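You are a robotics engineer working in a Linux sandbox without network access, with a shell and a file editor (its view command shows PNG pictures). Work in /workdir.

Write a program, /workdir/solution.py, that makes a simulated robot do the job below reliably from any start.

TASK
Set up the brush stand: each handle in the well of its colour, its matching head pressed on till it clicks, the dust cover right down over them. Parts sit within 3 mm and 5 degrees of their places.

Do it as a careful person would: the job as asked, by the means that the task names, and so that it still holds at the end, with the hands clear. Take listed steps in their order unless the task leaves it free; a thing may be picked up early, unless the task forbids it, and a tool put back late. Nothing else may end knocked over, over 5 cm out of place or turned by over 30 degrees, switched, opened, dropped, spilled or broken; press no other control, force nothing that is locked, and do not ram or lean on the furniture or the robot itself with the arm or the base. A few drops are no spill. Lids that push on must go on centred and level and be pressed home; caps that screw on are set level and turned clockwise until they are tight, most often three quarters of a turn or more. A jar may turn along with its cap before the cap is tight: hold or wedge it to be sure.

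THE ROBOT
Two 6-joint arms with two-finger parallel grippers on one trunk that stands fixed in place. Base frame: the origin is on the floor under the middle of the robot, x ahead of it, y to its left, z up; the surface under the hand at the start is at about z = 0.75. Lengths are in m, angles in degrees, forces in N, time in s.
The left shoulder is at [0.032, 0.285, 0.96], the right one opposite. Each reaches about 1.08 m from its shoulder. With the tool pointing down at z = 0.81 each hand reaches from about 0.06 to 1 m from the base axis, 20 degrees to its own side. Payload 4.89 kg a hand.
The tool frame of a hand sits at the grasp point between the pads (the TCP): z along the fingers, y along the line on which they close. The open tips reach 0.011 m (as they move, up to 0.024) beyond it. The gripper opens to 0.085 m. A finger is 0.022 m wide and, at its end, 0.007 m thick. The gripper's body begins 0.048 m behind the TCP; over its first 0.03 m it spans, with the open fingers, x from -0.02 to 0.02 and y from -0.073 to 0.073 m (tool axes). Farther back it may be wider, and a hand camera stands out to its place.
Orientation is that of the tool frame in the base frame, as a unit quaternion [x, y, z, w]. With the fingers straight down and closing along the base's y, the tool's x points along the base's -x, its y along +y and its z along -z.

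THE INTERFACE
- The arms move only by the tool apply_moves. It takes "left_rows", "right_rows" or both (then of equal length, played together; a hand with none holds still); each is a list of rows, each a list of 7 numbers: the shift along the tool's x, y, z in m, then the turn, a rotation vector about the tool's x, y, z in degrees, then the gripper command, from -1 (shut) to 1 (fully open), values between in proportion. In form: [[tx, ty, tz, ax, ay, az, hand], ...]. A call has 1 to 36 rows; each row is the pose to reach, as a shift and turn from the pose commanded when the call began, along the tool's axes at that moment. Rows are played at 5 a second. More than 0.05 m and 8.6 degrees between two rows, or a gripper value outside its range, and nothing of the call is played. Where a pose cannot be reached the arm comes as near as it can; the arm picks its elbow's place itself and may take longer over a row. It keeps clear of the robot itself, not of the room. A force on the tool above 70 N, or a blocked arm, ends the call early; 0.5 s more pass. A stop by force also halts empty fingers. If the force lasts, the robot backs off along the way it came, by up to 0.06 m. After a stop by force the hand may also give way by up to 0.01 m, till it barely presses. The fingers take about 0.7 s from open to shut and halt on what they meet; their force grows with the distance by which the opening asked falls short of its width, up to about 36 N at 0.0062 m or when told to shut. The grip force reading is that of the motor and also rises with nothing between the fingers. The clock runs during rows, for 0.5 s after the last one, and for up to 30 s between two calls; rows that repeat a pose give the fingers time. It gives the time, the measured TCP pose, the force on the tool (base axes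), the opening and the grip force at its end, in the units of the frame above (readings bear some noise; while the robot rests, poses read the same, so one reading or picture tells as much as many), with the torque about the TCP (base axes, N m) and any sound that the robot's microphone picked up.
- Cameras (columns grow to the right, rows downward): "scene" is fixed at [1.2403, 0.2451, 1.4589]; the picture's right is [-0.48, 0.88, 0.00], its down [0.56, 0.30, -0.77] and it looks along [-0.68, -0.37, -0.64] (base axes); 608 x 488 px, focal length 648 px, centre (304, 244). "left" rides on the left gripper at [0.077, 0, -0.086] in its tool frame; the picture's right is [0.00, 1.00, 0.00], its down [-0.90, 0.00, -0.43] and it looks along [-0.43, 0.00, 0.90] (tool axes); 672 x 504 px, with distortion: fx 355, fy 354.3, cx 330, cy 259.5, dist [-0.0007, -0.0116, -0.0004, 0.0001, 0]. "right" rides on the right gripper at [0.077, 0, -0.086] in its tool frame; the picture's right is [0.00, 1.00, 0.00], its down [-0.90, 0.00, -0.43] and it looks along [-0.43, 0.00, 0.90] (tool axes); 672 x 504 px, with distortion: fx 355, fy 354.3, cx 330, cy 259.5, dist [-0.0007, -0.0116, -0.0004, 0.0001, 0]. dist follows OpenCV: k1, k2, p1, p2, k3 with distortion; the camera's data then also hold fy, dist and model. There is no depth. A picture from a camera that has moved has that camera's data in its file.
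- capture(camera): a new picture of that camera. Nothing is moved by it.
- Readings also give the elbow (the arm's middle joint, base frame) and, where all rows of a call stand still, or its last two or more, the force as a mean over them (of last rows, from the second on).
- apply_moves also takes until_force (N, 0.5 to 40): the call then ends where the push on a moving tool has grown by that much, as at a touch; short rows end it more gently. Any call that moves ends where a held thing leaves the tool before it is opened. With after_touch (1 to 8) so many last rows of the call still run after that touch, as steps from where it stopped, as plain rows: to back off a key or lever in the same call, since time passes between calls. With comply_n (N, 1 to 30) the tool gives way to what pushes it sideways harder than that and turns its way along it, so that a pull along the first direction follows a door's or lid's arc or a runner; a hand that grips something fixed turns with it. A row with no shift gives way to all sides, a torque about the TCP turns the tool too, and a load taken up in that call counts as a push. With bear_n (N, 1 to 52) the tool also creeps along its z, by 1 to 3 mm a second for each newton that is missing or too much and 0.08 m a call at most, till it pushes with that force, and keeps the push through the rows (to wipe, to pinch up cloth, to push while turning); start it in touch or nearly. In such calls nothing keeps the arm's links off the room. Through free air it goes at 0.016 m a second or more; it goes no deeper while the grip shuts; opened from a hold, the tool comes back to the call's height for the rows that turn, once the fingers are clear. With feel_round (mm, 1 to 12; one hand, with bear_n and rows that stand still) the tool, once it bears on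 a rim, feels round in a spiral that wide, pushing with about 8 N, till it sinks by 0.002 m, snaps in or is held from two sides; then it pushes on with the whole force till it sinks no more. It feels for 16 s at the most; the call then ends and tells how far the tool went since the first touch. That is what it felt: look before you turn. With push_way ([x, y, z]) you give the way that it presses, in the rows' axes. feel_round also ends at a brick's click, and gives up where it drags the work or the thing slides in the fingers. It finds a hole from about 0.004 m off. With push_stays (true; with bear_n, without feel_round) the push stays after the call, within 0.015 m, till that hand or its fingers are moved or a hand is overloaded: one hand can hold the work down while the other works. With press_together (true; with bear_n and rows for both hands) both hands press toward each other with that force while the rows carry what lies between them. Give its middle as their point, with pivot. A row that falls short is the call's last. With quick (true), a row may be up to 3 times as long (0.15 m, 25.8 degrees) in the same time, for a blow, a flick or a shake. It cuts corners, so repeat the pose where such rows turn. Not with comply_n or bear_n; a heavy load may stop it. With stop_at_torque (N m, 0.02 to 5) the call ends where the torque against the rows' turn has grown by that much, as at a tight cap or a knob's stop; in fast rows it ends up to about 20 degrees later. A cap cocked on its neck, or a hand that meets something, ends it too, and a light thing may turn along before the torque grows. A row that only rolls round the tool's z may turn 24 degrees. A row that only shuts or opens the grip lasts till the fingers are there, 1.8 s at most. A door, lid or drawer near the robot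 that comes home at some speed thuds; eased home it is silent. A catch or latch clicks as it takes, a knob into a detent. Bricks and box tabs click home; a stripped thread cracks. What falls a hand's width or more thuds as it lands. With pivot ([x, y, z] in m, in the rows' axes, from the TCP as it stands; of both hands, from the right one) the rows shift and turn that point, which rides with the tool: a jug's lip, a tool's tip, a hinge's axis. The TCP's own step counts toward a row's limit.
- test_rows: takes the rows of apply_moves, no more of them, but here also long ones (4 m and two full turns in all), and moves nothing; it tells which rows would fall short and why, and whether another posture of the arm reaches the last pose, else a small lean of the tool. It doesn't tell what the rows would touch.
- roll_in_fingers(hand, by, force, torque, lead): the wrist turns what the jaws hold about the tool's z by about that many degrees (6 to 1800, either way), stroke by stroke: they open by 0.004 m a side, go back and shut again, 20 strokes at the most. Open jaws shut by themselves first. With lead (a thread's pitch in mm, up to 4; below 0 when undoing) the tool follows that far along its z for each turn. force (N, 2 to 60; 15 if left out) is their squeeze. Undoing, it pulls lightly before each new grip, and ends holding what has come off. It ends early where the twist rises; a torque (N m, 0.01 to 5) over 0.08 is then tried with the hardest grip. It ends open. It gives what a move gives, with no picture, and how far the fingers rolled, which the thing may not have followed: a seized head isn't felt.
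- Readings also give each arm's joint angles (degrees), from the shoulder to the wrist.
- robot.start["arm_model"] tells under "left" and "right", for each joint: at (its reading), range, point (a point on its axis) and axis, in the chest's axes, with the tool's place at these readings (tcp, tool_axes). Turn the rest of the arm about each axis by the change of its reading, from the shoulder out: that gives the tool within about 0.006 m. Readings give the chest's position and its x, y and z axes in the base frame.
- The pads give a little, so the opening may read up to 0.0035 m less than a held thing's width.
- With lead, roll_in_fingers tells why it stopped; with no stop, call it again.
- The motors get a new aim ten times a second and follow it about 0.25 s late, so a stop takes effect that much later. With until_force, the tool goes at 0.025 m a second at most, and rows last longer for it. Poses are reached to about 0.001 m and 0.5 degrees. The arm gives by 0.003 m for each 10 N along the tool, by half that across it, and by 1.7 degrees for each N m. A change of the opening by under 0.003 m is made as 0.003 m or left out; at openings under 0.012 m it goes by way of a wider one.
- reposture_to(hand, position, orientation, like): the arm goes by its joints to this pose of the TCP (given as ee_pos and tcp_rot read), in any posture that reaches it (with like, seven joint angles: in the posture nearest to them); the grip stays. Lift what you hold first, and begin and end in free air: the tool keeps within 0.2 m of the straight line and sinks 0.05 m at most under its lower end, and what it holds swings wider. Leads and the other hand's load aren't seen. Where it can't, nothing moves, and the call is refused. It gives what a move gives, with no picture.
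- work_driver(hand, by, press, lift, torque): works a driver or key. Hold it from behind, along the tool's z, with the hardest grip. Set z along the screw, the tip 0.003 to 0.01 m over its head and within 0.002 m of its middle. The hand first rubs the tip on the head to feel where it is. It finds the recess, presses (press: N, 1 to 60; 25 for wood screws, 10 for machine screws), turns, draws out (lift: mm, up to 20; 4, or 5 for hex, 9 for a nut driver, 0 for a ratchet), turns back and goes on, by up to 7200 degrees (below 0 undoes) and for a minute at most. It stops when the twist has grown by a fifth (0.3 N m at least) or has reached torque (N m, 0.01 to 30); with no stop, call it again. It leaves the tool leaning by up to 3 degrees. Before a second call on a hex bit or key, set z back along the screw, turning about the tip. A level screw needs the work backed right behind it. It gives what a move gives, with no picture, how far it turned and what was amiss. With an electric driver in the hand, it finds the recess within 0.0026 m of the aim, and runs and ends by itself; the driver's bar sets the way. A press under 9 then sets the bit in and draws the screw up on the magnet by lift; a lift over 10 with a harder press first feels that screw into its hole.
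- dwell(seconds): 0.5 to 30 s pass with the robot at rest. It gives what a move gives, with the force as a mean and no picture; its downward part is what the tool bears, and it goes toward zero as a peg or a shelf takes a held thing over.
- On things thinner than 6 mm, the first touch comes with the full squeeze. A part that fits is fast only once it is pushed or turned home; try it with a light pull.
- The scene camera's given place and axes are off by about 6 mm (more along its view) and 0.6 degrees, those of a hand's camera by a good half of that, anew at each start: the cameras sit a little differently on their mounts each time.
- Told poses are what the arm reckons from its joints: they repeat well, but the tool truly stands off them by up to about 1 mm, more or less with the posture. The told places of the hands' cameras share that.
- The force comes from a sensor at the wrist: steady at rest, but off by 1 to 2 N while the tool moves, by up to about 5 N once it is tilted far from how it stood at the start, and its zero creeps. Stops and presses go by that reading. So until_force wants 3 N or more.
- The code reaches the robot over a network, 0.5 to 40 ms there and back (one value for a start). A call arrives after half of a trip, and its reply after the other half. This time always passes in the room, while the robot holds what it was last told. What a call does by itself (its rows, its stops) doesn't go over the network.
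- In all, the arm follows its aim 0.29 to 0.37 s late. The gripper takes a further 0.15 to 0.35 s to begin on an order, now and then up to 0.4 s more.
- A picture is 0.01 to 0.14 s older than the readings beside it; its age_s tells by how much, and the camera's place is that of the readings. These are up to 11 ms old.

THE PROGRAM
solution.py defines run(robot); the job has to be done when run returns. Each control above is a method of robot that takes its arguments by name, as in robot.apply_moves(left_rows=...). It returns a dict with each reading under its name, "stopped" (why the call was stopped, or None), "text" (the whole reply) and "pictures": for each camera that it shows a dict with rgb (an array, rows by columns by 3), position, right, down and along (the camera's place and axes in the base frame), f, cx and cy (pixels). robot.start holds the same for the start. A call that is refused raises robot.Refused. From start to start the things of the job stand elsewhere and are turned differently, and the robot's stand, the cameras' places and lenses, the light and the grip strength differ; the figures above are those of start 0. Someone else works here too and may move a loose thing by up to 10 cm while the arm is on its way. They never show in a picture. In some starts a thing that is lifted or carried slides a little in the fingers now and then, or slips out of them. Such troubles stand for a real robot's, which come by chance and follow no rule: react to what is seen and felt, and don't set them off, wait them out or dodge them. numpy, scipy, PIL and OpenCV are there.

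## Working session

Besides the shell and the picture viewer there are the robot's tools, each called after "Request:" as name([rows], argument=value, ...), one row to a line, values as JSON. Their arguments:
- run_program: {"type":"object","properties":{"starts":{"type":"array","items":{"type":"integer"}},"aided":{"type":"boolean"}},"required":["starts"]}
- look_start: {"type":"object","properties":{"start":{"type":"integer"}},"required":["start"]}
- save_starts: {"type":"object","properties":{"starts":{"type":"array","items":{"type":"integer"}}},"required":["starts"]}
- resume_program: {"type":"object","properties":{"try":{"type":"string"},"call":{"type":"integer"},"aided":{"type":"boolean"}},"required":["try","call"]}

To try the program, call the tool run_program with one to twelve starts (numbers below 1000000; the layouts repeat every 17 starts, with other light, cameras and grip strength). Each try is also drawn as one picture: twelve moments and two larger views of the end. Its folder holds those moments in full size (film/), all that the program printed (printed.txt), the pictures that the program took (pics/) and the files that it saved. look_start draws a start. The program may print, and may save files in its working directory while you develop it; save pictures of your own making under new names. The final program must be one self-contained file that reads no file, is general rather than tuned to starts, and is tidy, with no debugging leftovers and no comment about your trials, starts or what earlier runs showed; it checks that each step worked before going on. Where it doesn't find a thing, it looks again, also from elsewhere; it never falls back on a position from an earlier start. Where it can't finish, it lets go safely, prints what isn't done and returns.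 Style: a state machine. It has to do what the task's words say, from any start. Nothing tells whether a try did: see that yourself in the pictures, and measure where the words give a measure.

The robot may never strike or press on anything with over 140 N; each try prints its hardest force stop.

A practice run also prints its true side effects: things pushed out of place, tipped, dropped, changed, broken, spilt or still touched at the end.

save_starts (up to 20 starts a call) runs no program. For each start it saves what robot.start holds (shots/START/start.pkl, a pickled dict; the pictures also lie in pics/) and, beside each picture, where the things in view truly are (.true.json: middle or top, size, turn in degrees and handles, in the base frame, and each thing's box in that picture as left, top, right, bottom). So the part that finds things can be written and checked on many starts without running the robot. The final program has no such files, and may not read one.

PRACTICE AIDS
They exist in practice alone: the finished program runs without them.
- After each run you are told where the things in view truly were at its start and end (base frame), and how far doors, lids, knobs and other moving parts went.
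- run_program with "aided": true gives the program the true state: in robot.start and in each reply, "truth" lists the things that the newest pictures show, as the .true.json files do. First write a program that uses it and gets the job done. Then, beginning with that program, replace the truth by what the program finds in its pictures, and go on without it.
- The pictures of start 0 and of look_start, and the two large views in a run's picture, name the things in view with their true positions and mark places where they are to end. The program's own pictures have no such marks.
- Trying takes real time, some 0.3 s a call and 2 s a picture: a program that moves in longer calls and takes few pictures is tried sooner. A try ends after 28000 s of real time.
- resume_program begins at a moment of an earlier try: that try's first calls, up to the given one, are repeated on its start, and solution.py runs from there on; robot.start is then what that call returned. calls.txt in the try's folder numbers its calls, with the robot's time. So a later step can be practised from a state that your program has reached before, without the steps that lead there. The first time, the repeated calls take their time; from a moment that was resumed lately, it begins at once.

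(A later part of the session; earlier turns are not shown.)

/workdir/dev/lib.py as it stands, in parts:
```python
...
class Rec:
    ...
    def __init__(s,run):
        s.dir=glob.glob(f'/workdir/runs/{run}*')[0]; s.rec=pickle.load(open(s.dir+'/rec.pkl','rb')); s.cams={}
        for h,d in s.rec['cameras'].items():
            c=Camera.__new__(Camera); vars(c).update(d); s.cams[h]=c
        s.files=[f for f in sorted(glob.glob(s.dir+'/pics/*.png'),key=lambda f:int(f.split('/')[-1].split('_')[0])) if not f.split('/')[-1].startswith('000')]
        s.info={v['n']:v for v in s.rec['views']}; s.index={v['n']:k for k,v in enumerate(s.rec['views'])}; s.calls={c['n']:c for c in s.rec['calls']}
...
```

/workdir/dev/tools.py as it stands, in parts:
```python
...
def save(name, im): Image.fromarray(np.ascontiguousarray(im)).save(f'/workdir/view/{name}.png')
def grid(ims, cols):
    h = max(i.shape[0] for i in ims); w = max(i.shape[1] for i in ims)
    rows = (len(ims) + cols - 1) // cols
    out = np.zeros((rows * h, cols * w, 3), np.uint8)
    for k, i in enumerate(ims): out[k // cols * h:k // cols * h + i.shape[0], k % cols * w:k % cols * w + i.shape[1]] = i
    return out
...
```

Request:
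run_program(starts=[6001,6002,6003,6004,6005,6006,6007,6008,6009,6010,6011,6012])

```text
start 6001: the program ran to its end; ended at 522 s after 238 calls; force stops 0; side effects: none; picture: runs/038_start6001/film.png
truly, at the start (base frame, m): brush stand middle [0.846, -0.128, 0.771], turned -91.0 degrees; brush handle middle [0.733, 0.1, 0.801], turned 98.0 degrees; brush handle middle [0.715, 0.224, 0.801], turned 98.0 degrees; brush handle middle [0.739, 0.058, 0.801], turned 98.0 degrees; brush handle middle [0.727, 0.141, 0.801], turned 98.0 degrees; brush handle middle [0.721, 0.183, 0.801], turned 98.0 degrees; dust cover middle [0.816, 0.154, 0.843], turned 98.0 degrees; powder brush head middle [0.717, -0.306, 0.788], turned 102.0 degrees; blusher brush head middle [0.743, -0.43, 0.785], turned 102.0 degrees; contour brush head middle [0.726, -0.348, 0.782], turned 102.0 degrees; blending brush head middle [0.708, -0.265, 0.781], turned 102.0 degrees; shader brush head middle [0.734, -0.389, 0.778], turned 102.0 degrees; brush head board middle [0.726, -0.348, 0.758], turned -78.0 degrees; handle board middle [0.777, 0.148, 0.765], turned -82.0 degrees
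truly, at the end (base frame, m): brush stand middle [0.846, -0.128, 0.771], turned -91.0 degrees; brush handle middle [0.848, -0.052, 0.805], turned 83.0 degrees; brush handle middle [0.847, -0.09, 0.805], turned 107.0 degrees; brush handle middle [0.846, -0.128, 0.805], turned 77.0 degrees; brush handle middle [0.845, -0.166, 0.805], turned 84.0 degrees; brush handle middle [0.845, -0.204, 0.805], turned 90.0 degrees; dust cover middle [0.847, -0.128, 0.847], turned 89.0 degrees; powder brush head middle [0.849, -0.052, 0.87], turned 92.0 degrees; blusher brush head middle [0.847, -0.09, 0.868], turned 107.0 degrees; contour brush head middle [0.847, -0.128, 0.865], turned 71.0 degrees; blending brush head middle [0.845, -0.166, 0.864], turned 152.0 degrees; shader brush head middle [0.845, -0.204, 0.86], turned 97.0 degrees; brush head board middle [0.726, -0.348, 0.758], turned -78.0 degrees
truly, parts that move: spray bottle trigger turns from 0 (shut) to 20 (open) degrees: -0 at the start, -0 to -0 on the way, -0 at the end; pencil drawer slides from 0 (shut) to 190 (open) mm: 68 at the start, 68 to 68 on the way, 68 at the end; top desk drawer slides from 0 (shut) to 343 (open) mm: 0 at the start, 0 to 0 on the way, 0 at the end
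The brush stand is set up.

start 6002: the program ran to its end; ended at 646 s after 305 calls; force stops 0; side effects: none; picture: runs/038_start6002/film.png
truly, at the start (base frame, m): brush stand middle [0.895, -0.106, 0.771], turned 98.0 degrees; brush handle middle [0.776, 0.181, 0.801], turned 89.0 degrees; brush handle middle [0.779, 0.307, 0.801], turned 89.0 degrees; brush handle middle [0.775, 0.139, 0.801], turned 89.0 degrees; brush handle middle [0.777, 0.223, 0.801], turned 89.0 degrees; brush handle middle [0.778, 0.265, 0.801], turned 89.0 degrees; dust cover middle [0.867, 0.221, 0.843], turned 89.0 degrees; powder brush head middle [0.793, -0.223, 0.788], turned 90.0 degrees; blusher brush head middle [0.793, -0.349, 0.785], turned 90.0 degrees; contour brush head middle [0.793, -0.265, 0.782], turned 90.0 degrees; blending brush head middle [0.709, -0.191, 0.757], turned -11.0 degrees; shader brush head middle [0.753, -0.289, 0.757], turned -165.0 degrees; brush head board middle [0.793, -0.265, 0.758], turned -90.0 degrees
truly, at the end (base frame, m): brush stand middle [0.895, -0.106, 0.771], turned 98.0 degrees; brush handle middle [0.905, -0.182, 0.805], turned 87.0 degrees; brush handle middle [0.9, -0.144, 0.805], turned 56.0 degrees; brush handle middle [0.895, -0.106, 0.805], turned 87.0 degrees; brush handle middle [0.89, -0.069, 0.805], turned 79.0 degrees; brush handle middle [0.885, -0.03, 0.805], turned 86.0 degrees; dust cover middle [0.895, -0.107, 0.847], turned 98.0 degrees; powder brush head middle [0.905, -0.181, 0.87], turned 114.0 degrees; blusher brush head middle [0.9, -0.144, 0.867], turned 116.0 degrees; contour brush head middle [0.895, -0.106, 0.865], turned 88.0 degrees; blending brush head middle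 [0.89, -0.069, 0.863], turned 73.0 degrees; shader brush head middle [0.885, -0.031, 0.861], turned -141.0 degrees
truly, parts that move: spray bottle trigger turns from 0 (shut) to 20 (open) degrees: -0 at the start, -0 to -0 on the way, -0 at the end; pencil drawer slides from 0 (shut) to 190 (open) mm: 68 at the start, 68 to 68 on the way, 68 at the end; top desk drawer slides from 0 (shut) to 343 (open) mm: 0 at the start, 0 to 0 on the way, 0 at the end
Setback: the yellow head slipped out of the fingers
The brush stand is set up.

start 6003: the program ran to its end; ended at 578 s after 259 calls; force stops 0; side effects: none; picture: runs/038_start6003/film.png
truly, at the start (base frame, m): brush stand middle [0.898, -0.156, 0.771], turned -94.0 degrees; brush handle middle [0.745, 0.118, 0.801], turned 88.0 degrees; brush handle middle [0.75, 0.244, 0.801], turned 88.0 degrees; brush handle middle [0.744, 0.076, 0.801], turned 88.0 degrees; brush handle middle [0.747, 0.16, 0.801], turned 88.0 degrees; brush handle middle [0.748, 0.202, 0.801], turned 88.0 degrees; dust cover middle [0.837, 0.157, 0.843], turned 88.0 degrees; powder brush head middle [0.769, -0.333, 0.788], turned 92.0 degrees; blusher brush head middle [0.795, -0.503, 0.766], turned -124.0 degrees; contour brush head middle [0.77, -0.375, 0.782], turned 92.0 degrees; blending brush head middle [0.807, -0.245, 0.757], turned 93.0 degrees; shader brush head middle [0.782, -0.41, 0.765], turned -13.0 degrees; brush head board middle [0.77, -0.375, 0.758], turned -88.0 degrees; handle board middle [0.797, 0.158, 0.765], turned -92.0 degrees; brush pot middle [1.015, -0.275, 0.798], turned -90.0 degrees
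truly, at the end (base frame, m): brush stand middle [0.898, -0.156, 0.771], turned -94.0 degrees; brush handle middle [0.903, -0.08, 0.805], turned 70.0 degrees; brush handle middle [0.901, -0.118, 0.805], turned 79.0 degrees; brush handle middle [0.898, -0.155, 0.805], turned 79.0 degrees; brush handle middle [0.896, -0.193, 0.805], turned 87.0 degrees; brush handle middle [0.893, -0.231, 0.805], turned 93.0 degrees; dust cover middle [0.897, -0.155, 0.847], turned 86.0 degrees; powder brush head middle [0.903, -0.08, 0.87], turned 75.0 degrees; blusher brush head middle [0.901, -0.118, 0.867], turned 156.0 degrees; contour brush head middle [0.898, -0.156, 0.865], turned 65.0 degrees; blending brush head middle [0.896, -0.193, 0.864], turned 142.0 degrees; shader brush head middle [0.893, -0.231, 0.861], turned 163.0 degrees; brush head board middle [0.77, -0.375, 0.758], turned -88.0 degrees
truly, parts that move: spray bottle trigger turns from 0 (shut) to 20 (open) degrees: -0 at the start, -0 to -0 on the way, -0 at the end; pencil drawer slides from 0 (shut) to 190 (open) mm: 68 at the start, 68 to 68 on the way, 68 at the end; top desk drawer slides from 0 (shut) to 343 (open) mm: 0 at the start, 0 to 0 on the way, 0 at the end
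The brush stand is set up.

start 6004: the program ran to its end; ended at 543 s after 256 calls; force stops 0; side effects: none; picture: runs/038_start6004/film.png
truly, at the start (base frame, m): brush stand middle [0.892, -0.142, 0.771], turned 98.0 degrees; brush handle middle [0.74, 0.181, 0.801], turned 86.0 degrees; brush handle middle [0.748, 0.307, 0.801], turned 86.0 degrees; brush handle middle [0.737, 0.139, 0.801], turned 86.0 degrees; brush handle middle [0.743, 0.223, 0.801], turned 86.0 degrees; brush handle middle [0.746, 0.265, 0.801], turned 86.0 degrees; dust cover middle [0.833, 0.217, 0.843], turned 86.0 degrees; powder brush head middle [0.769, -0.231, 0.788], turned 101.0 degrees; blusher brush head middle [0.793, -0.355, 0.785], turned 101.0 degrees; contour brush head middle [0.777, -0.272, 0.782], turned 101.0 degrees; blending brush head middle [0.761, -0.19, 0.781], turned 101.0 degrees; shader brush head middle [0.84, -0.337, 0.757], turned 129.0 degrees; brush head board middle [0.777, -0.272, 0.758], turned -79.0 degrees; eyebrow pencil cap middle [0.855, -0.573, 0.755], turned 54.0 degrees; pencil drawer middle [0.75, -0.559, 0.691], slid to 0.068 (shut 0.0, open 0.19); brush pot middle [1.015, -0.175, 0.798], turned -90.0 degrees
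truly, at the end (base frame, m): brush stand middle [0.892, -0.142, 0.771], turned 98.0 degrees; brush handle middle [0.902, -0.217, 0.805], turned 88.0 degrees; brush handle middle [0.897, -0.18, 0.805], turned 81.0 degrees; brush handle middle [0.892, -0.142, 0.805], turned 86.0 degrees; brush handle middle [0.887, -0.104, 0.805], turned 76.0 degrees; brush handle middle [0.881, -0.067, 0.805], turned 75.0 degrees; dust cover middle [0.892, -0.141, 0.847], turned 98.0 degrees; powder brush head middle [0.903, -0.217, 0.87], turned 125.0 degrees; blusher brush head middle [0.897, -0.18, 0.867], turned 110.0 degrees; contour brush head middle [0.892, -0.142, 0.865], turned 80.0 degrees; blending brush head middle [0.887, -0.104, 0.863], turned 108.0 degrees; shader brush head middle [0.882, -0.067, 0.861], turned -42.0 degrees
truly, parts that move: pencil drawer slides from 0 (shut) to 190 (open) mm: 68 at the start, 68 to 68 on the way, 68 at the end; top desk drawer slides from 0 (shut) to 343 (open) mm: 0 at the start, 0 to 0 on the way, 0 at the end
The brush stand is set up.

start 6005: the program ran to its end; ended at 592 s after 271 calls; force stops 0; side effects: none; picture: runs/038_start6005/film.png
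truly, at the start (base frame, m): brush stand middle [0.752, 0.07, 0.771], turned -86.0 degrees; brush handle middle [0.639, 0.321, 0.801], turned 99.0 degrees; brush handle middle [0.618, 0.445, 0.801], turned 99.0 degrees; brush handle middle [0.645, 0.279, 0.801], turned 99.0 degrees; brush handle middle [0.632, 0.362, 0.801], turned 99.0 degrees; brush handle middle [0.625, 0.403, 0.801], turned 99.0 degrees; dust cover middle [0.721, 0.376, 0.843], turned 99.0 degrees; powder brush head middle [0.635, -0.161, 0.788], turned 102.0 degrees; blusher brush head middle [0.661, -0.285, 0.785], turned 102.0 degrees; contour brush head middle [0.644, -0.202, 0.782], turned 102.0 degrees; blending brush head middle [0.664, -0.047, 0.757], turned 117.0 degrees; shader brush head middle [0.652, -0.244, 0.778], turned 102.0 degrees; brush head board middle [0.644, -0.202, 0.758], turned -78.0 degrees; handle board middle [0.681, 0.37, 0.765], turned -81.0 degrees; brush pot middle [0.865, -0.075, 0.798], turned -90.0 degrees
truly, at the end (base frame, m): brush stand middle [0.752, 0.07, 0.771], turned -86.0 degrees; brush handle middle [0.747, 0.147, 0.805], turned 80.0 degrees; brush handle middle [0.749, 0.109, 0.805], turned 49.0 degrees; brush handle middle [0.752, 0.07, 0.805], turned 80.0 degrees; brush handle middle [0.754, 0.032, 0.805], turned 95.0 degrees; brush handle middle [0.757, -0.005, 0.805], turned 77.0 degrees; dust cover middle [0.752, 0.071, 0.847], turned 94.0 degrees; powder brush head middle [0.747, 0.146, 0.87], turned 163.0 degrees; blusher brush head middle [0.749, 0.109, 0.867], turned 102.0 degrees; contour brush head middle [0.752, 0.07, 0.864], turned 72.0 degrees; blending brush head middle [0.754, 0.032, 0.863], turned -161.0 degrees; shader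 brush head middle [0.757, -0.005, 0.861], turned 92.0 degrees; handle board middle [0.681, 0.37, 0.765], turned -81.0 degrees; eyebrow pencil cap middle [0.705, -0.473, 0.755], turned 54.0 degrees; eyeliner brush middle [0.704, -0.567, 0.753], turned -37.0 degrees; pencil drawer middle [0.6, -0.459, 0.691], slid to 0.068 (shut 0.0, open 0.19)
truly, parts that move: pencil drawer slides from 0 (shut) to 190 (open) mm: 68 at the start, 68 to 68 on the way, 68 at the end; spray bottle trigger turns from 0 (shut) to 20 (open) degrees: -0 at the start, -0 to -0 on the way, -0 at the end; top desk drawer slides from 0 (shut) to 343 (open) mm: 0 at the start, 0 to 0 on the way, 0 at the end
Setback: the pink head slipped out of the fingers
The brush stand is set up.

start 6006: the program ran to its end; ended at 517 s after 237 calls; force stops 0; side effects: none; picture: runs/038_start6006/film.png
truly, at the start (base frame, m): brush stand middle [0.801, -0.123, 0.771], turned -84.0 degrees; brush handle middle [0.719, 0.111, 0.801], turned 87.0 degrees; brush handle middle [0.727, 0.236, 0.801], turned 87.0 degrees; brush handle middle [0.717, 0.069, 0.801], turned 87.0 degrees; brush handle middle [0.722, 0.153, 0.801], turned 87.0 degrees; brush handle middle [0.724, 0.194, 0.801], turned 87.0 degrees; dust cover middle [0.812, 0.147, 0.843], turned 87.0 degrees; powder brush head middle [0.727, -0.348, 0.788], turned 85.0 degrees; blusher brush head middle [0.715, -0.474, 0.785], turned 85.0 degrees; contour brush head middle [0.723, -0.39, 0.782], turned 85.0 degrees; blending brush head middle [0.731, -0.307, 0.781], turned 85.0 degrees; shader brush head middle [0.719, -0.432, 0.778], turned 85.0 degrees; handle board middle [0.772, 0.15, 0.765], turned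 -93.0 degrees; brush head board middle [0.723, -0.39, 0.758], turned -95.0 degrees; sponge middle [0.95, 0.38, 0.766]
truly, at the end (base frame, m): brush stand middle [0.801, -0.123, 0.771], turned -84.0 degrees; brush handle middle [0.794, -0.046, 0.805], turned 95.0 degrees; brush handle middle [0.797, -0.085, 0.805], turned 94.0 degrees; brush handle middle [0.801, -0.122, 0.805], turned 86.0 degrees; brush handle middle [0.805, -0.161, 0.805], turned 104.0 degrees; brush handle middle [0.808, -0.198, 0.805], turned 92.0 degrees; dust cover middle [0.801, -0.123, 0.847], turned 96.0 degrees; powder brush head middle [0.794, -0.046, 0.87], turned 76.0 degrees; blusher brush head middle [0.797, -0.085, 0.868], turned 105.0 degrees; contour brush head middle [0.801, -0.122, 0.864], turned 75.0 degrees; blending brush head middle [0.804, -0.161, 0.864], turned 163.0 degrees; shader brush head middle [0.808, -0.198, 0.86], turned 103.0 degrees; brush head board middle [0.723, -0.39, 0.758], turned -95.0 degrees
truly, parts that move: top desk drawer slides from 0 (shut) to 343 (open) mm: 0 at the start, 0 to 0 on the way, 0 at the end; pencil drawer slides from 0 (shut) to 190 (open) mm: 68 at the start, 68 to 68 on the way, 68 at the end
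The brush stand is set up.

start 6007: the program ran to its end; ended at 590 s after 277 calls; force stops 0; side effects: none; picture: runs/038_start6007/film.png
truly, at the start (base frame, m): brush stand middle [0.89, 0.022, 0.771], turned -88.0 degrees; brush handle middle [0.79, 0.222, 0.801], turned 91.0 degrees; brush handle middle [0.789, 0.348, 0.801], turned 91.0 degrees; brush handle middle [0.791, 0.18, 0.801], turned 91.0 degrees; brush handle middle [0.79, 0.264, 0.801], turned 91.0 degrees; brush handle middle [0.789, 0.306, 0.801], turned 91.0 degrees; dust cover middle [0.88, 0.265, 0.843], turned 91.0 degrees; powder brush head middle [0.796, -0.188, 0.788], turned 91.0 degrees; blusher brush head middle [0.798, -0.314, 0.785], turned 91.0 degrees; contour brush head middle [0.796, -0.23, 0.782], turned 91.0 degrees; blending brush head middle [0.749, -0.147, 0.757], turned -173.0 degrees; shader brush head middle [0.779, -0.267, 0.765], turned -87.0 degrees; brush head board middle [0.796, -0.23, 0.758], turned -89.0 degrees; handle board middle [0.84, 0.264, 0.765], turned -89.0 degrees
truly, at the end (base frame, m): brush stand middle [0.89, 0.022, 0.771], turned -88.0 degrees; brush handle middle [0.888, 0.098, 0.805], turned 114.0 degrees; brush handle middle [0.889, 0.06, 0.805], turned 89.0 degrees; brush handle middle [0.89, 0.022, 0.805], turned 80.0 degrees; brush handle middle [0.892, -0.016, 0.805], turned 78.0 degrees; brush handle middle [0.893, -0.054, 0.805], turned 50.0 degrees; dust cover middle [0.89, 0.021, 0.847], turned 92.0 degrees; powder brush head middle [0.888, 0.098, 0.87], turned 99.0 degrees; blusher brush head middle [0.889, 0.06, 0.868], turned 102.0 degrees; contour brush head middle [0.89, 0.022, 0.864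], turned 97.0 degrees; blending brush head middle [0.892, -0.016, 0.863], turned -155.0 degrees; shader brush head middle [0.893, -0.054, 0.861], turned 170.0 degrees
truly, parts that move: pencil drawer slides from 0 (shut) to 190 (open) mm: 68 at the start, 68 to 68 on the way, 68 at the end; top desk drawer slides from 0 (shut) to 343 (open) mm: 0 at the start, 0 to 0 on the way, 0 at the end
Setback: the right arm did not get through: stopped in row 11 (right hand): the held thing left the tool; the commanded pose is now the measured one
Setback: the yellow head slipped out of the fingers
The brush stand is set up.

start 6008: the program ran to its end; ended at 710 s after 327 calls; force stops 0; side effects: none; picture: runs/038_start6008/film.png
truly, at the start (base frame, m): brush stand middle [0.827, -0.209, 0.771], turned -91.0 degrees; brush handle middle [0.705, 0.058, 0.801], turned 91.0 degrees; brush handle middle [0.702, 0.184, 0.801], turned 91.0 degrees; brush handle middle [0.706, 0.016, 0.801], turned 91.0 degrees; brush handle middle [0.704, 0.1, 0.801], turned 91.0 degrees; brush handle middle [0.703, 0.142, 0.801], turned 91.0 degrees; dust cover middle [0.794, 0.102, 0.843], turned 91.0 degrees; powder brush head middle [0.743, -0.323, 0.788], turned 90.0 degrees; blusher brush head middle [0.782, -0.455, 0.766], turned -48.0 degrees; contour brush head middle [0.743, -0.365, 0.782], turned 90.0 degrees; blending brush head middle [0.743, -0.281, 0.781], turned 90.0 degrees; shader brush head middle [0.706, -0.392, 0.757], turned -150.0 degrees; brush head board middle [0.743, -0.365, 0.758], turned -90.0 degrees; handle board middle [0.754, 0.101, 0.765], turned -89.0 degrees
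truly, at the end (base frame, m): brush stand middle [0.827, -0.209, 0.771], turned -91.0 degrees; brush handle middle [0.828, -0.133, 0.805], turned 81.0 degrees; brush handle middle [0.828, -0.171, 0.805], turned 89.0 degrees; brush handle middle [0.827, -0.209, 0.805], turned 74.0 degrees; brush handle middle [0.827, -0.247, 0.805], turned 89.0 degrees; brush handle middle [0.826, -0.285, 0.805], turned 89.0 degrees; dust cover middle [0.827, -0.21, 0.847], turned 89.0 degrees; powder brush head middle [0.828, -0.133, 0.87], turned 90.0 degrees; blusher brush head middle [0.828, -0.171, 0.867], turned -109.0 degrees; contour brush head middle [0.827, -0.209, 0.865], turned 72.0 degrees; blending brush head middle [0.827, -0.247, 0.863], turned 160.0 degrees; shader brush head middle [0.826, -0.285, 0.86], turned 44.0 degrees; brush head board middle [0.743, -0.365, 0.758], turned -90.0 degrees
truly, parts that move: pencil drawer slides from 0 (shut) to 190 (open) mm: 68 at the start, 68 to 68 on the way, 68 at the end; top desk drawer slides from 0 (shut) to 343 (open) mm: 0 at the start, 0 to 0 on the way, 0 at the end
Setback: the blue head slipped out of the fingers
The brush stand is set up.

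start 6009: the program ran to its end; ended at 533 s after 247 calls; force stops 0; side effects: none; picture: runs/038_start6009/film.png
truly, at the start (base frame, m): brush stand middle [0.76, -0.023, 0.771], turned -85.0 degrees; brush handle middle [0.671, 0.202, 0.801], turned 98.0 degrees; brush handle middle [0.653, 0.327, 0.801], turned 98.0 degrees; brush handle middle [0.677, 0.161, 0.801], turned 98.0 degrees; brush handle middle [0.665, 0.244, 0.801], turned 98.0 degrees; brush handle middle [0.659, 0.285, 0.801], turned 98.0 degrees; dust cover middle [0.754, 0.257, 0.843], turned 98.0 degrees; powder brush head middle [0.666, -0.242, 0.788], turned 91.0 degrees; blusher brush head middle [0.713, -0.368, 0.767], turned 11.0 degrees; contour brush head middle [0.667, -0.284, 0.782], turned 91.0 degrees; blending brush head middle [0.665, -0.2, 0.781], turned 91.0 degrees; shader brush head middle [0.668, -0.326, 0.778], turned 91.0 degrees; handle board middle [0.715, 0.251, 0.765], turned -82.0 degrees; brush head board middle [0.667, -0.284, 0.758], turned -89.0 degrees
truly, at the end (base frame, m): brush stand middle [0.76, -0.023, 0.771], turned -85.0 degrees; brush handle middle [0.753, 0.053, 0.805], turned 92.0 degrees; brush handle middle [0.757, 0.015, 0.805], turned 106.0 degrees; brush handle middle [0.76, -0.022, 0.805], turned 84.0 degrees; brush handle middle [0.764, -0.061, 0.805], turned 94.0 degrees; brush handle middle [0.767, -0.098, 0.805], turned 97.0 degrees; dust cover middle [0.76, -0.023, 0.847], turned 95.0 degrees; powder brush head middle [0.753, 0.053, 0.87], turned 89.0 degrees; blusher brush head middle [0.757, 0.015, 0.867], turned -169.0 degrees; contour brush head middle [0.76, -0.022, 0.864], turned 71.0 degrees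; blending brush head middle [0.764, -0.061, 0.863], turned 159.0 degrees; shader brush head middle [0.767, -0.098, 0.861], turned 101.0 degrees; brush head board middle [0.667, -0.284, 0.758], turned -89.0 degrees; eyebrow pencil cap middle [0.755, -0.573, 0.755], turned 54.0 degrees; pencil drawer middle [0.65, -0.559, 0.691], slid to 0.068 (shut 0.0, open 0.19); handle board middle [0.715, 0.251, 0.765], turned -82.0 degrees
truly, parts that move: pencil drawer slides from 0 (shut) to 190 (open) mm: 68 at the start, 68 to 68 on the way, 68 at the end; spray bottle trigger turns from 0 (shut) to 20 (open) degrees: -0 at the start, -0 to -0 on the way, -0 at the end; top desk drawer slides from 0 (shut) to 343 (open) mm: 0 at the start, 0 to 0 on the way, 0 at the end
The brush stand is set up.

start 6010: the program ran to its end; ended at 522 s after 240 calls; force stops 0; side effects: none; picture: runs/038_start6010/film.png
truly, at the start (base frame, m): brush stand middle [0.867, -0.075, 0.771], turned 86.0 degrees; brush handle middle [0.785, 0.138, 0.801], turned 101.0 degrees; brush handle middle [0.761, 0.261, 0.801], turned 101.0 degrees; brush handle middle [0.793, 0.097, 0.801], turned 101.0 degrees; brush handle middle [0.777, 0.179, 0.801], turned 101.0 degrees; brush handle middle [0.769, 0.22, 0.801], turned 101.0 degrees; dust cover middle [0.865, 0.196, 0.843], turned 101.0 degrees; powder brush head middle [0.808, -0.276, 0.788], turned 83.0 degrees; blusher brush head middle [0.698, -0.446, 0.76], turned 21.0 degrees; contour brush head middle [0.803, -0.318, 0.782], turned 83.0 degrees; blending brush head middle [0.813, -0.235, 0.781], turned 83.0 degrees; shader brush head middle [0.798, -0.36, 0.778], turned 83.0 degrees; brush head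 board middle [0.803, -0.318, 0.758], turned -97.0 degrees; handle board middle [0.826, 0.188, 0.765], turned -79.0 degrees; brush pot middle [1.015, -0.225, 0.798], turned -90.0 degrees; pencil drawer middle [0.75, -0.609, 0.691], slid to 0.068 (shut 0.0, open 0.19)
truly, at the end (base frame, m): brush stand middle [0.867, -0.075, 0.771], turned 86.0 degrees; brush handle middle [0.862, -0.151, 0.805], turned 73.0 degrees; brush handle middle [0.865, -0.113, 0.805], turned 95.0 degrees; brush handle middle [0.867, -0.075, 0.805], turned 71.0 degrees; brush handle middle [0.87, -0.037, 0.805], turned 65.0 degrees; brush handle middle [0.873, 0.001, 0.805], turned 61.0 degrees; dust cover middle [0.866, -0.075, 0.847], turned 86.0 degrees; powder brush head middle [0.862, -0.151, 0.87], turned 91.0 degrees; blusher brush head middle [0.865, -0.113, 0.868], turned -166.0 degrees; contour brush head middle [0.867, -0.075, 0.865], turned 73.0 degrees; blending brush head middle [0.87, -0.037, 0.863], turned 95.0 degrees; shader brush head middle [0.873, 0.001, 0.861], turned 71.0 degrees
truly, parts that move: pencil drawer slides from 0 (shut) to 190 (open) mm: 68 at the start, 68 to 68 on the way, 68 at the end; top desk drawer slides from 0 (shut) to 343 (open) mm: 0 at the start, 0 to 0 on the way, 0 at the end
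The brush stand is set up.

start 6011: the program ran to its end; ended at 518 s after 242 calls; force stops 0; side effects: none; picture: runs/038_start6011/film.png
truly, at the start (base frame, m): brush stand middle [0.732, -0.059, 0.771], turned -43.0 degrees; brush handle middle [0.679, 0.157, 0.801], turned 95.0 degrees; brush handle middle [0.669, 0.283, 0.801], turned 95.0 degrees; brush handle middle [0.683, 0.115, 0.801], turned 95.0 degrees; brush handle middle [0.676, 0.199, 0.801], turned 95.0 degrees; brush handle middle [0.672, 0.241, 0.801], turned 95.0 degrees; dust cover middle [0.766, 0.206, 0.843], turned 95.0 degrees; powder brush head middle [0.705, -0.295, 0.788], turned 78.0 degrees; blusher brush head middle [0.679, -0.418, 0.785], turned 78.0 degrees; contour brush head middle [0.696, -0.336, 0.782], turned 78.0 degrees; blending brush head middle [0.714, -0.253, 0.781], turned 78.0 degrees; shader brush head middle [0.688, -0.377, 0.778], turned 78.0 degrees; handle board middle [0.726, 0.203, 0.765], turned -85.0 degrees; brush head board middle [0.696, -0.336, 0.758], turned -102.0 degrees; curtain middle [0.906, -0.49, 1.209], its own corners [[0.948, -0.356, 0.77], [0.989, -0.656, 0.767], [0.99, -0.71, 1.9], [0.959, -0.3, 1.9]], 5% lying open
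truly, at the end (base frame, m): brush stand middle [0.732, -0.059, 0.771], turned -43.0 degrees; brush handle middle [0.677, -0.008, 0.805], turned 132.0 degrees; brush handle middle [0.705, -0.033, 0.805], turned 142.0 degrees; brush handle middle [0.732, -0.059, 0.805], turned 133.0 degrees; brush handle middle [0.76, -0.086, 0.805], turned 140.0 degrees; brush handle middle [0.787, -0.112, 0.805], turned 134.0 degrees; dust cover middle [0.732, -0.06, 0.847], turned 137.0 degrees; powder brush head middle [0.677, -0.007, 0.87], turned 110.0 degrees; blusher brush head middle [0.705, -0.033, 0.867], turned 148.0 degrees; contour brush head middle [0.732, -0.059, 0.864], turned 127.0 degrees; blending brush head middle [0.76, -0.086, 0.864], turned -163.0 degrees; shader brush head middle [0.787, -0.112, 0.86], turned 136.0 degrees; brush head board middle [0.696, -0.336, 0.758], turned -102.0 degrees; pencil drawer middle [0.65, -0.609, 0.691], slid to 0.068 (shut 0.0, open 0.19); eyebrow pencil cap middle [0.755, -0.623, 0.755], turned 54.0 degrees
truly, parts that move: spray bottle trigger turns from 0 (shut) to 20 (open) degrees: -0 at the start, -0 to -0 on the way, -0 at the end; pencil drawer slides from 0 (shut) to 190 (open) mm: 68 at the start, 68 to 68 on the way, 68 at the end; top desk drawer slides from 0 (shut) to 343 (open) mm: 0 at the start, 0 to 0 on the way, 0 at the end
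The brush stand is set up.

start 6012: the program ran to its end; ended at 664 s after 306 calls; force stops 0; side effects: none; picture: runs/038_start6012/film.png
truly, at the start (base frame, m): brush stand middle [0.865, -0.017, 0.771], turned 107.0 degrees; brush handle middle [0.742, 0.23, 0.801], turned 89.0 degrees; brush handle middle [0.743, 0.356, 0.801], turned 89.0 degrees; brush handle middle [0.741, 0.188, 0.801], turned 89.0 degrees; brush handle middle [0.742, 0.272, 0.801], turned 89.0 degrees; brush handle middle [0.743, 0.314, 0.801], turned 89.0 degrees; dust cover middle [0.832, 0.271, 0.843], turned 89.0 degrees; powder brush head middle [0.734, -0.277, 0.762], turned -94.0 degrees; blusher brush head middle [0.747, -0.422, 0.76], turned 29.0 degrees; contour brush head middle [0.808, -0.3, 0.782], turned 105.0 degrees; blending brush head middle [0.826, -0.201, 0.757], turned 20.0 degrees; shader brush head middle [0.775, -0.366, 0.757], turned 81.0 degrees; handle board middle [0.792, 0.271, 0.765], turned -91.0 degrees
truly, at the end (base frame, m): brush stand middle [0.865, -0.017, 0.771], turned 107.0 degrees; brush handle middle [0.887, -0.09, 0.805], turned 93.0 degrees; brush handle middle [0.876, -0.054, 0.805], turned 56.0 degrees; brush handle middle [0.865, -0.017, 0.805], turned 96.0 degrees; brush handle middle [0.854, 0.02, 0.805], turned 77.0 degrees; brush handle middle [0.843, 0.056, 0.805], turned 85.0 degrees; dust cover middle [0.864, -0.017, 0.847], turned 107.0 degrees; powder brush head middle [0.887, -0.09, 0.87], turned -133.0 degrees; blusher brush head middle [0.876, -0.054, 0.867], turned -57.0 degrees; contour brush head middle [0.865, -0.017, 0.864], turned 123.0 degrees; blending brush head middle [0.854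, 0.02, 0.863], turned -173.0 degrees; shader brush head middle [0.843, 0.056, 0.86], turned 43.0 degrees
truly, parts that move: spray bottle trigger turns from 0 (shut) to 20 (open) degrees: -0 at the start, -0 to -0 on the way, -0 at the end; top desk drawer slides from 0 (shut) to 343 (open) mm: 0 at the start, 0 to 0 on the way, 0 at the end; pencil drawer slides from 0 (shut) to 190 (open) mm: 68 at the start, 68 to 68 on the way, 68 at the end
The brush stand is set up.
```

```bash
cd /workdir; cp solution.py dev/final_038.py.txt; python3 - <<'E'
from PIL import Image
import glob
ims=[Image.open(f) for f in sorted(glob.glob('/workdir/runs/038_*/film.png'))]
print(ims[0].size, sorted(glob.glob('/workdir/runs/038_start6001/film/*')))
E
```

```text
(1280, 1000) ['/workdir/runs/038_start6001/film/00_0s.png', '/workdir/runs/038_start6001/film/01_25s.png', '/workdir/runs/038_start6001/film/02_52s.png', '/workdir/runs/038_start6001/film/03_76s.png', '/workdir/runs/038_start6001/film/04_107s.png', '/workdir/runs/038_start6001/film/05_140s.png', '/workdir/runs/038_start6001/film/06_179s.png', '/workdir/runs/038_start6001/film/07_226s.png', '/workdir/runs/038_start6001/film/08_283s.png', '/workdir/runs/038_start6001/film/09_355s.png', '/workdir/runs/038_start6001/film/10_444s.png', '/workdir/runs/038_start6001/film/11_522s.png']
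```

View /workdir/runs/038_start6008/film.png

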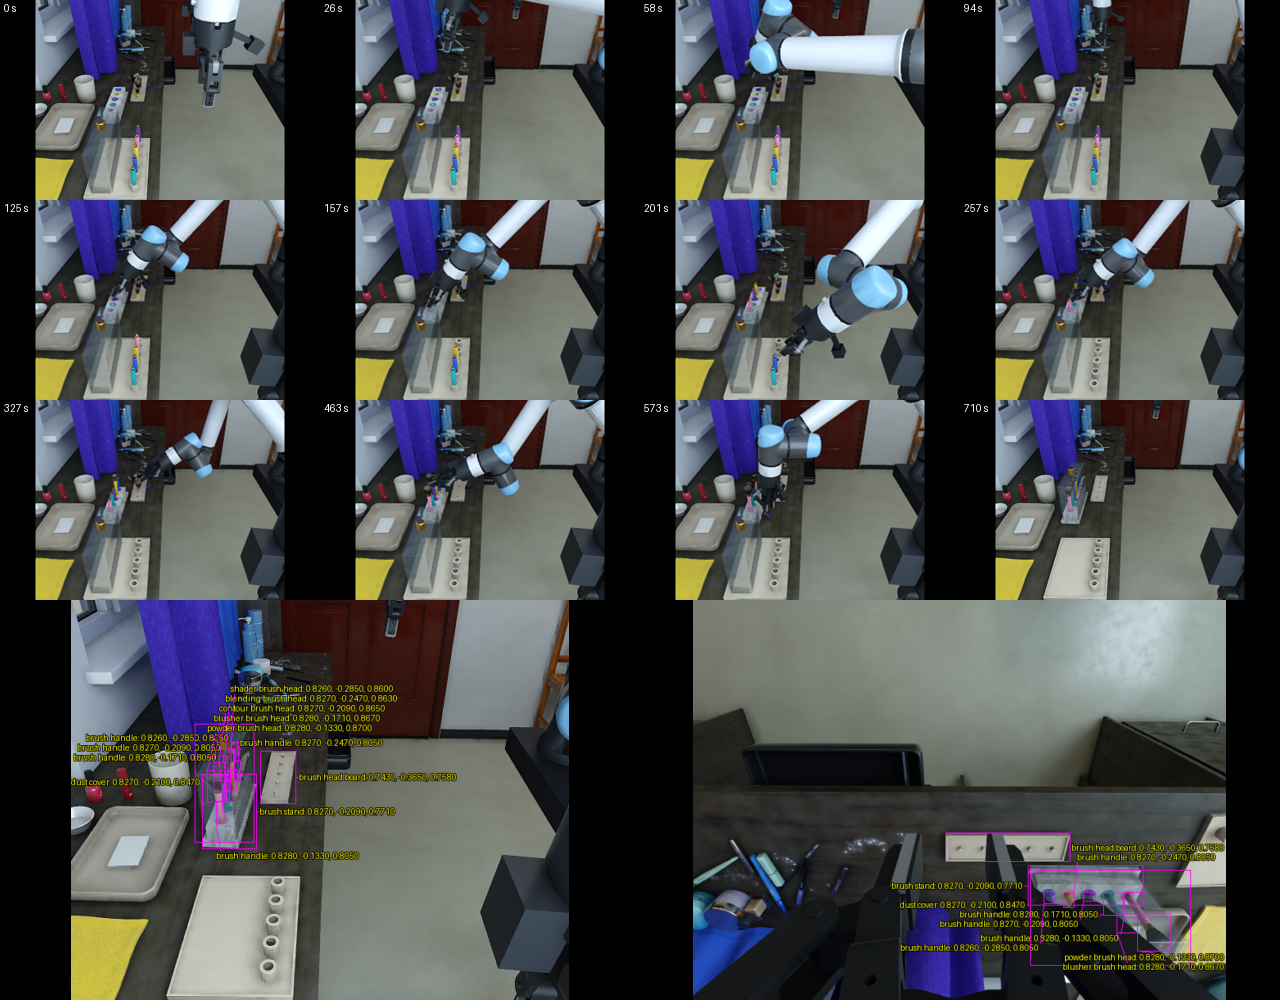

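```bash
cd /workdir/dev; python3 - <<'E'
from tools import *
import glob
ims=[]
for d in sorted(glob.glob('/workdir/runs/038_*')):
    fs=sorted(glob.glob(d+'/pics/*.png'),key=lambda f:int(f.split('/')[-1].split('_')[0]))
    im=np.array(Image.open(fs[-8]).convert('RGB'))[::-1,::-1]
    im=np.ascontiguousarray(cv2.resize((255*(im/255.)**.7).astype(np.uint8)[120:460,90:600],None,fx=.66,fy=.66,interpolation=cv2.INTER_AREA)); cv2.putText(im,d[-4:],(4,16),0,.55,(255,255,0),1); ims.append(im)
save('a',grid(ims,4))
E
```

```text
(no output)
```

View /workdir/view/a.png

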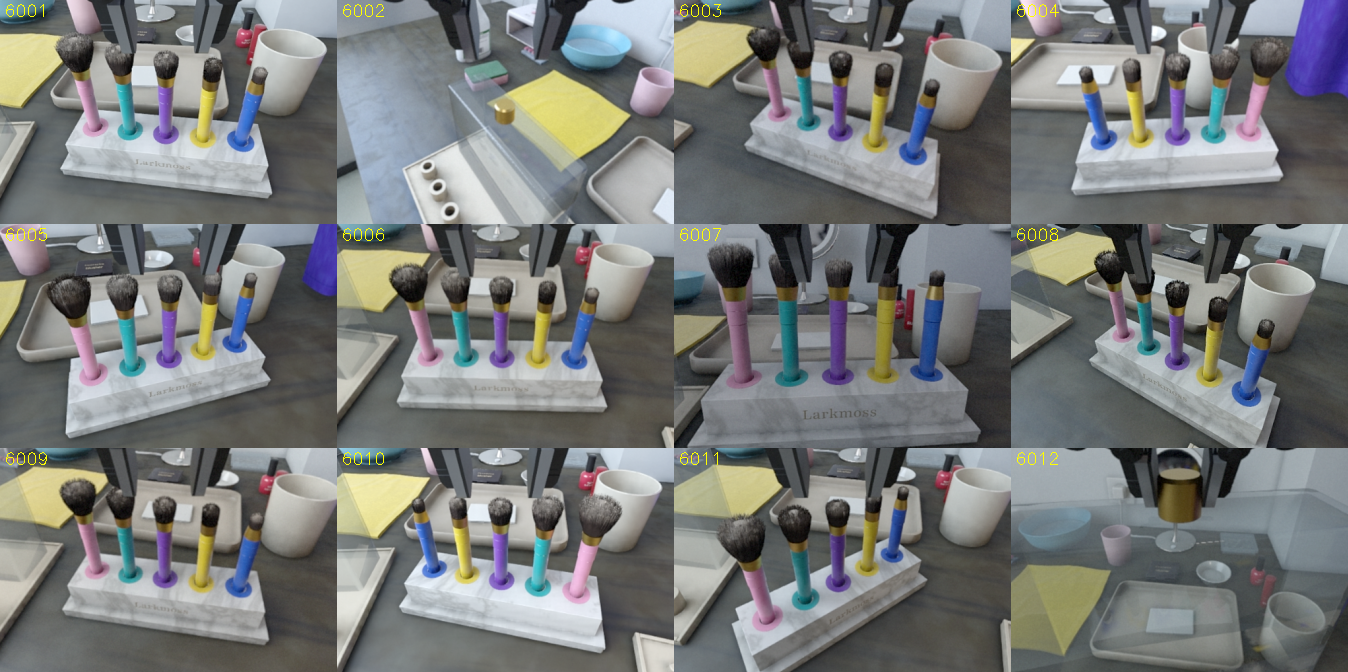

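```bash
cd /workdir/dev; python3 - <<'E'
from tools import *
import glob
ims=[]
for s,k in (('6002',range(-12,0)),('6012',range(-18,0))):
    d=glob.glob('/workdir/runs/038_start'+s)[0]
    fs=sorted(glob.glob(d+'/pics/*.png'),key=lambda f:int(f.split('/')[-1].split('_')[0]))
    for j in k:
        im=np.array(Image.open(fs[j]).convert('RGB'))[::-1,::-1]
        im=np.ascontiguousarray(cv2.resize((255*(im/255.)**.7).astype(np.uint8),None,fx=.32,fy=.32,interpolation=cv2.INTER_AREA)); cv2.putText(im,s+' '+fs[j].split('/')[-1][:5],(4,16),0,.5,(255,255,0),1); ims.append(im)
save('a',grid(ims,6))
E
```

```text
(no output)
```

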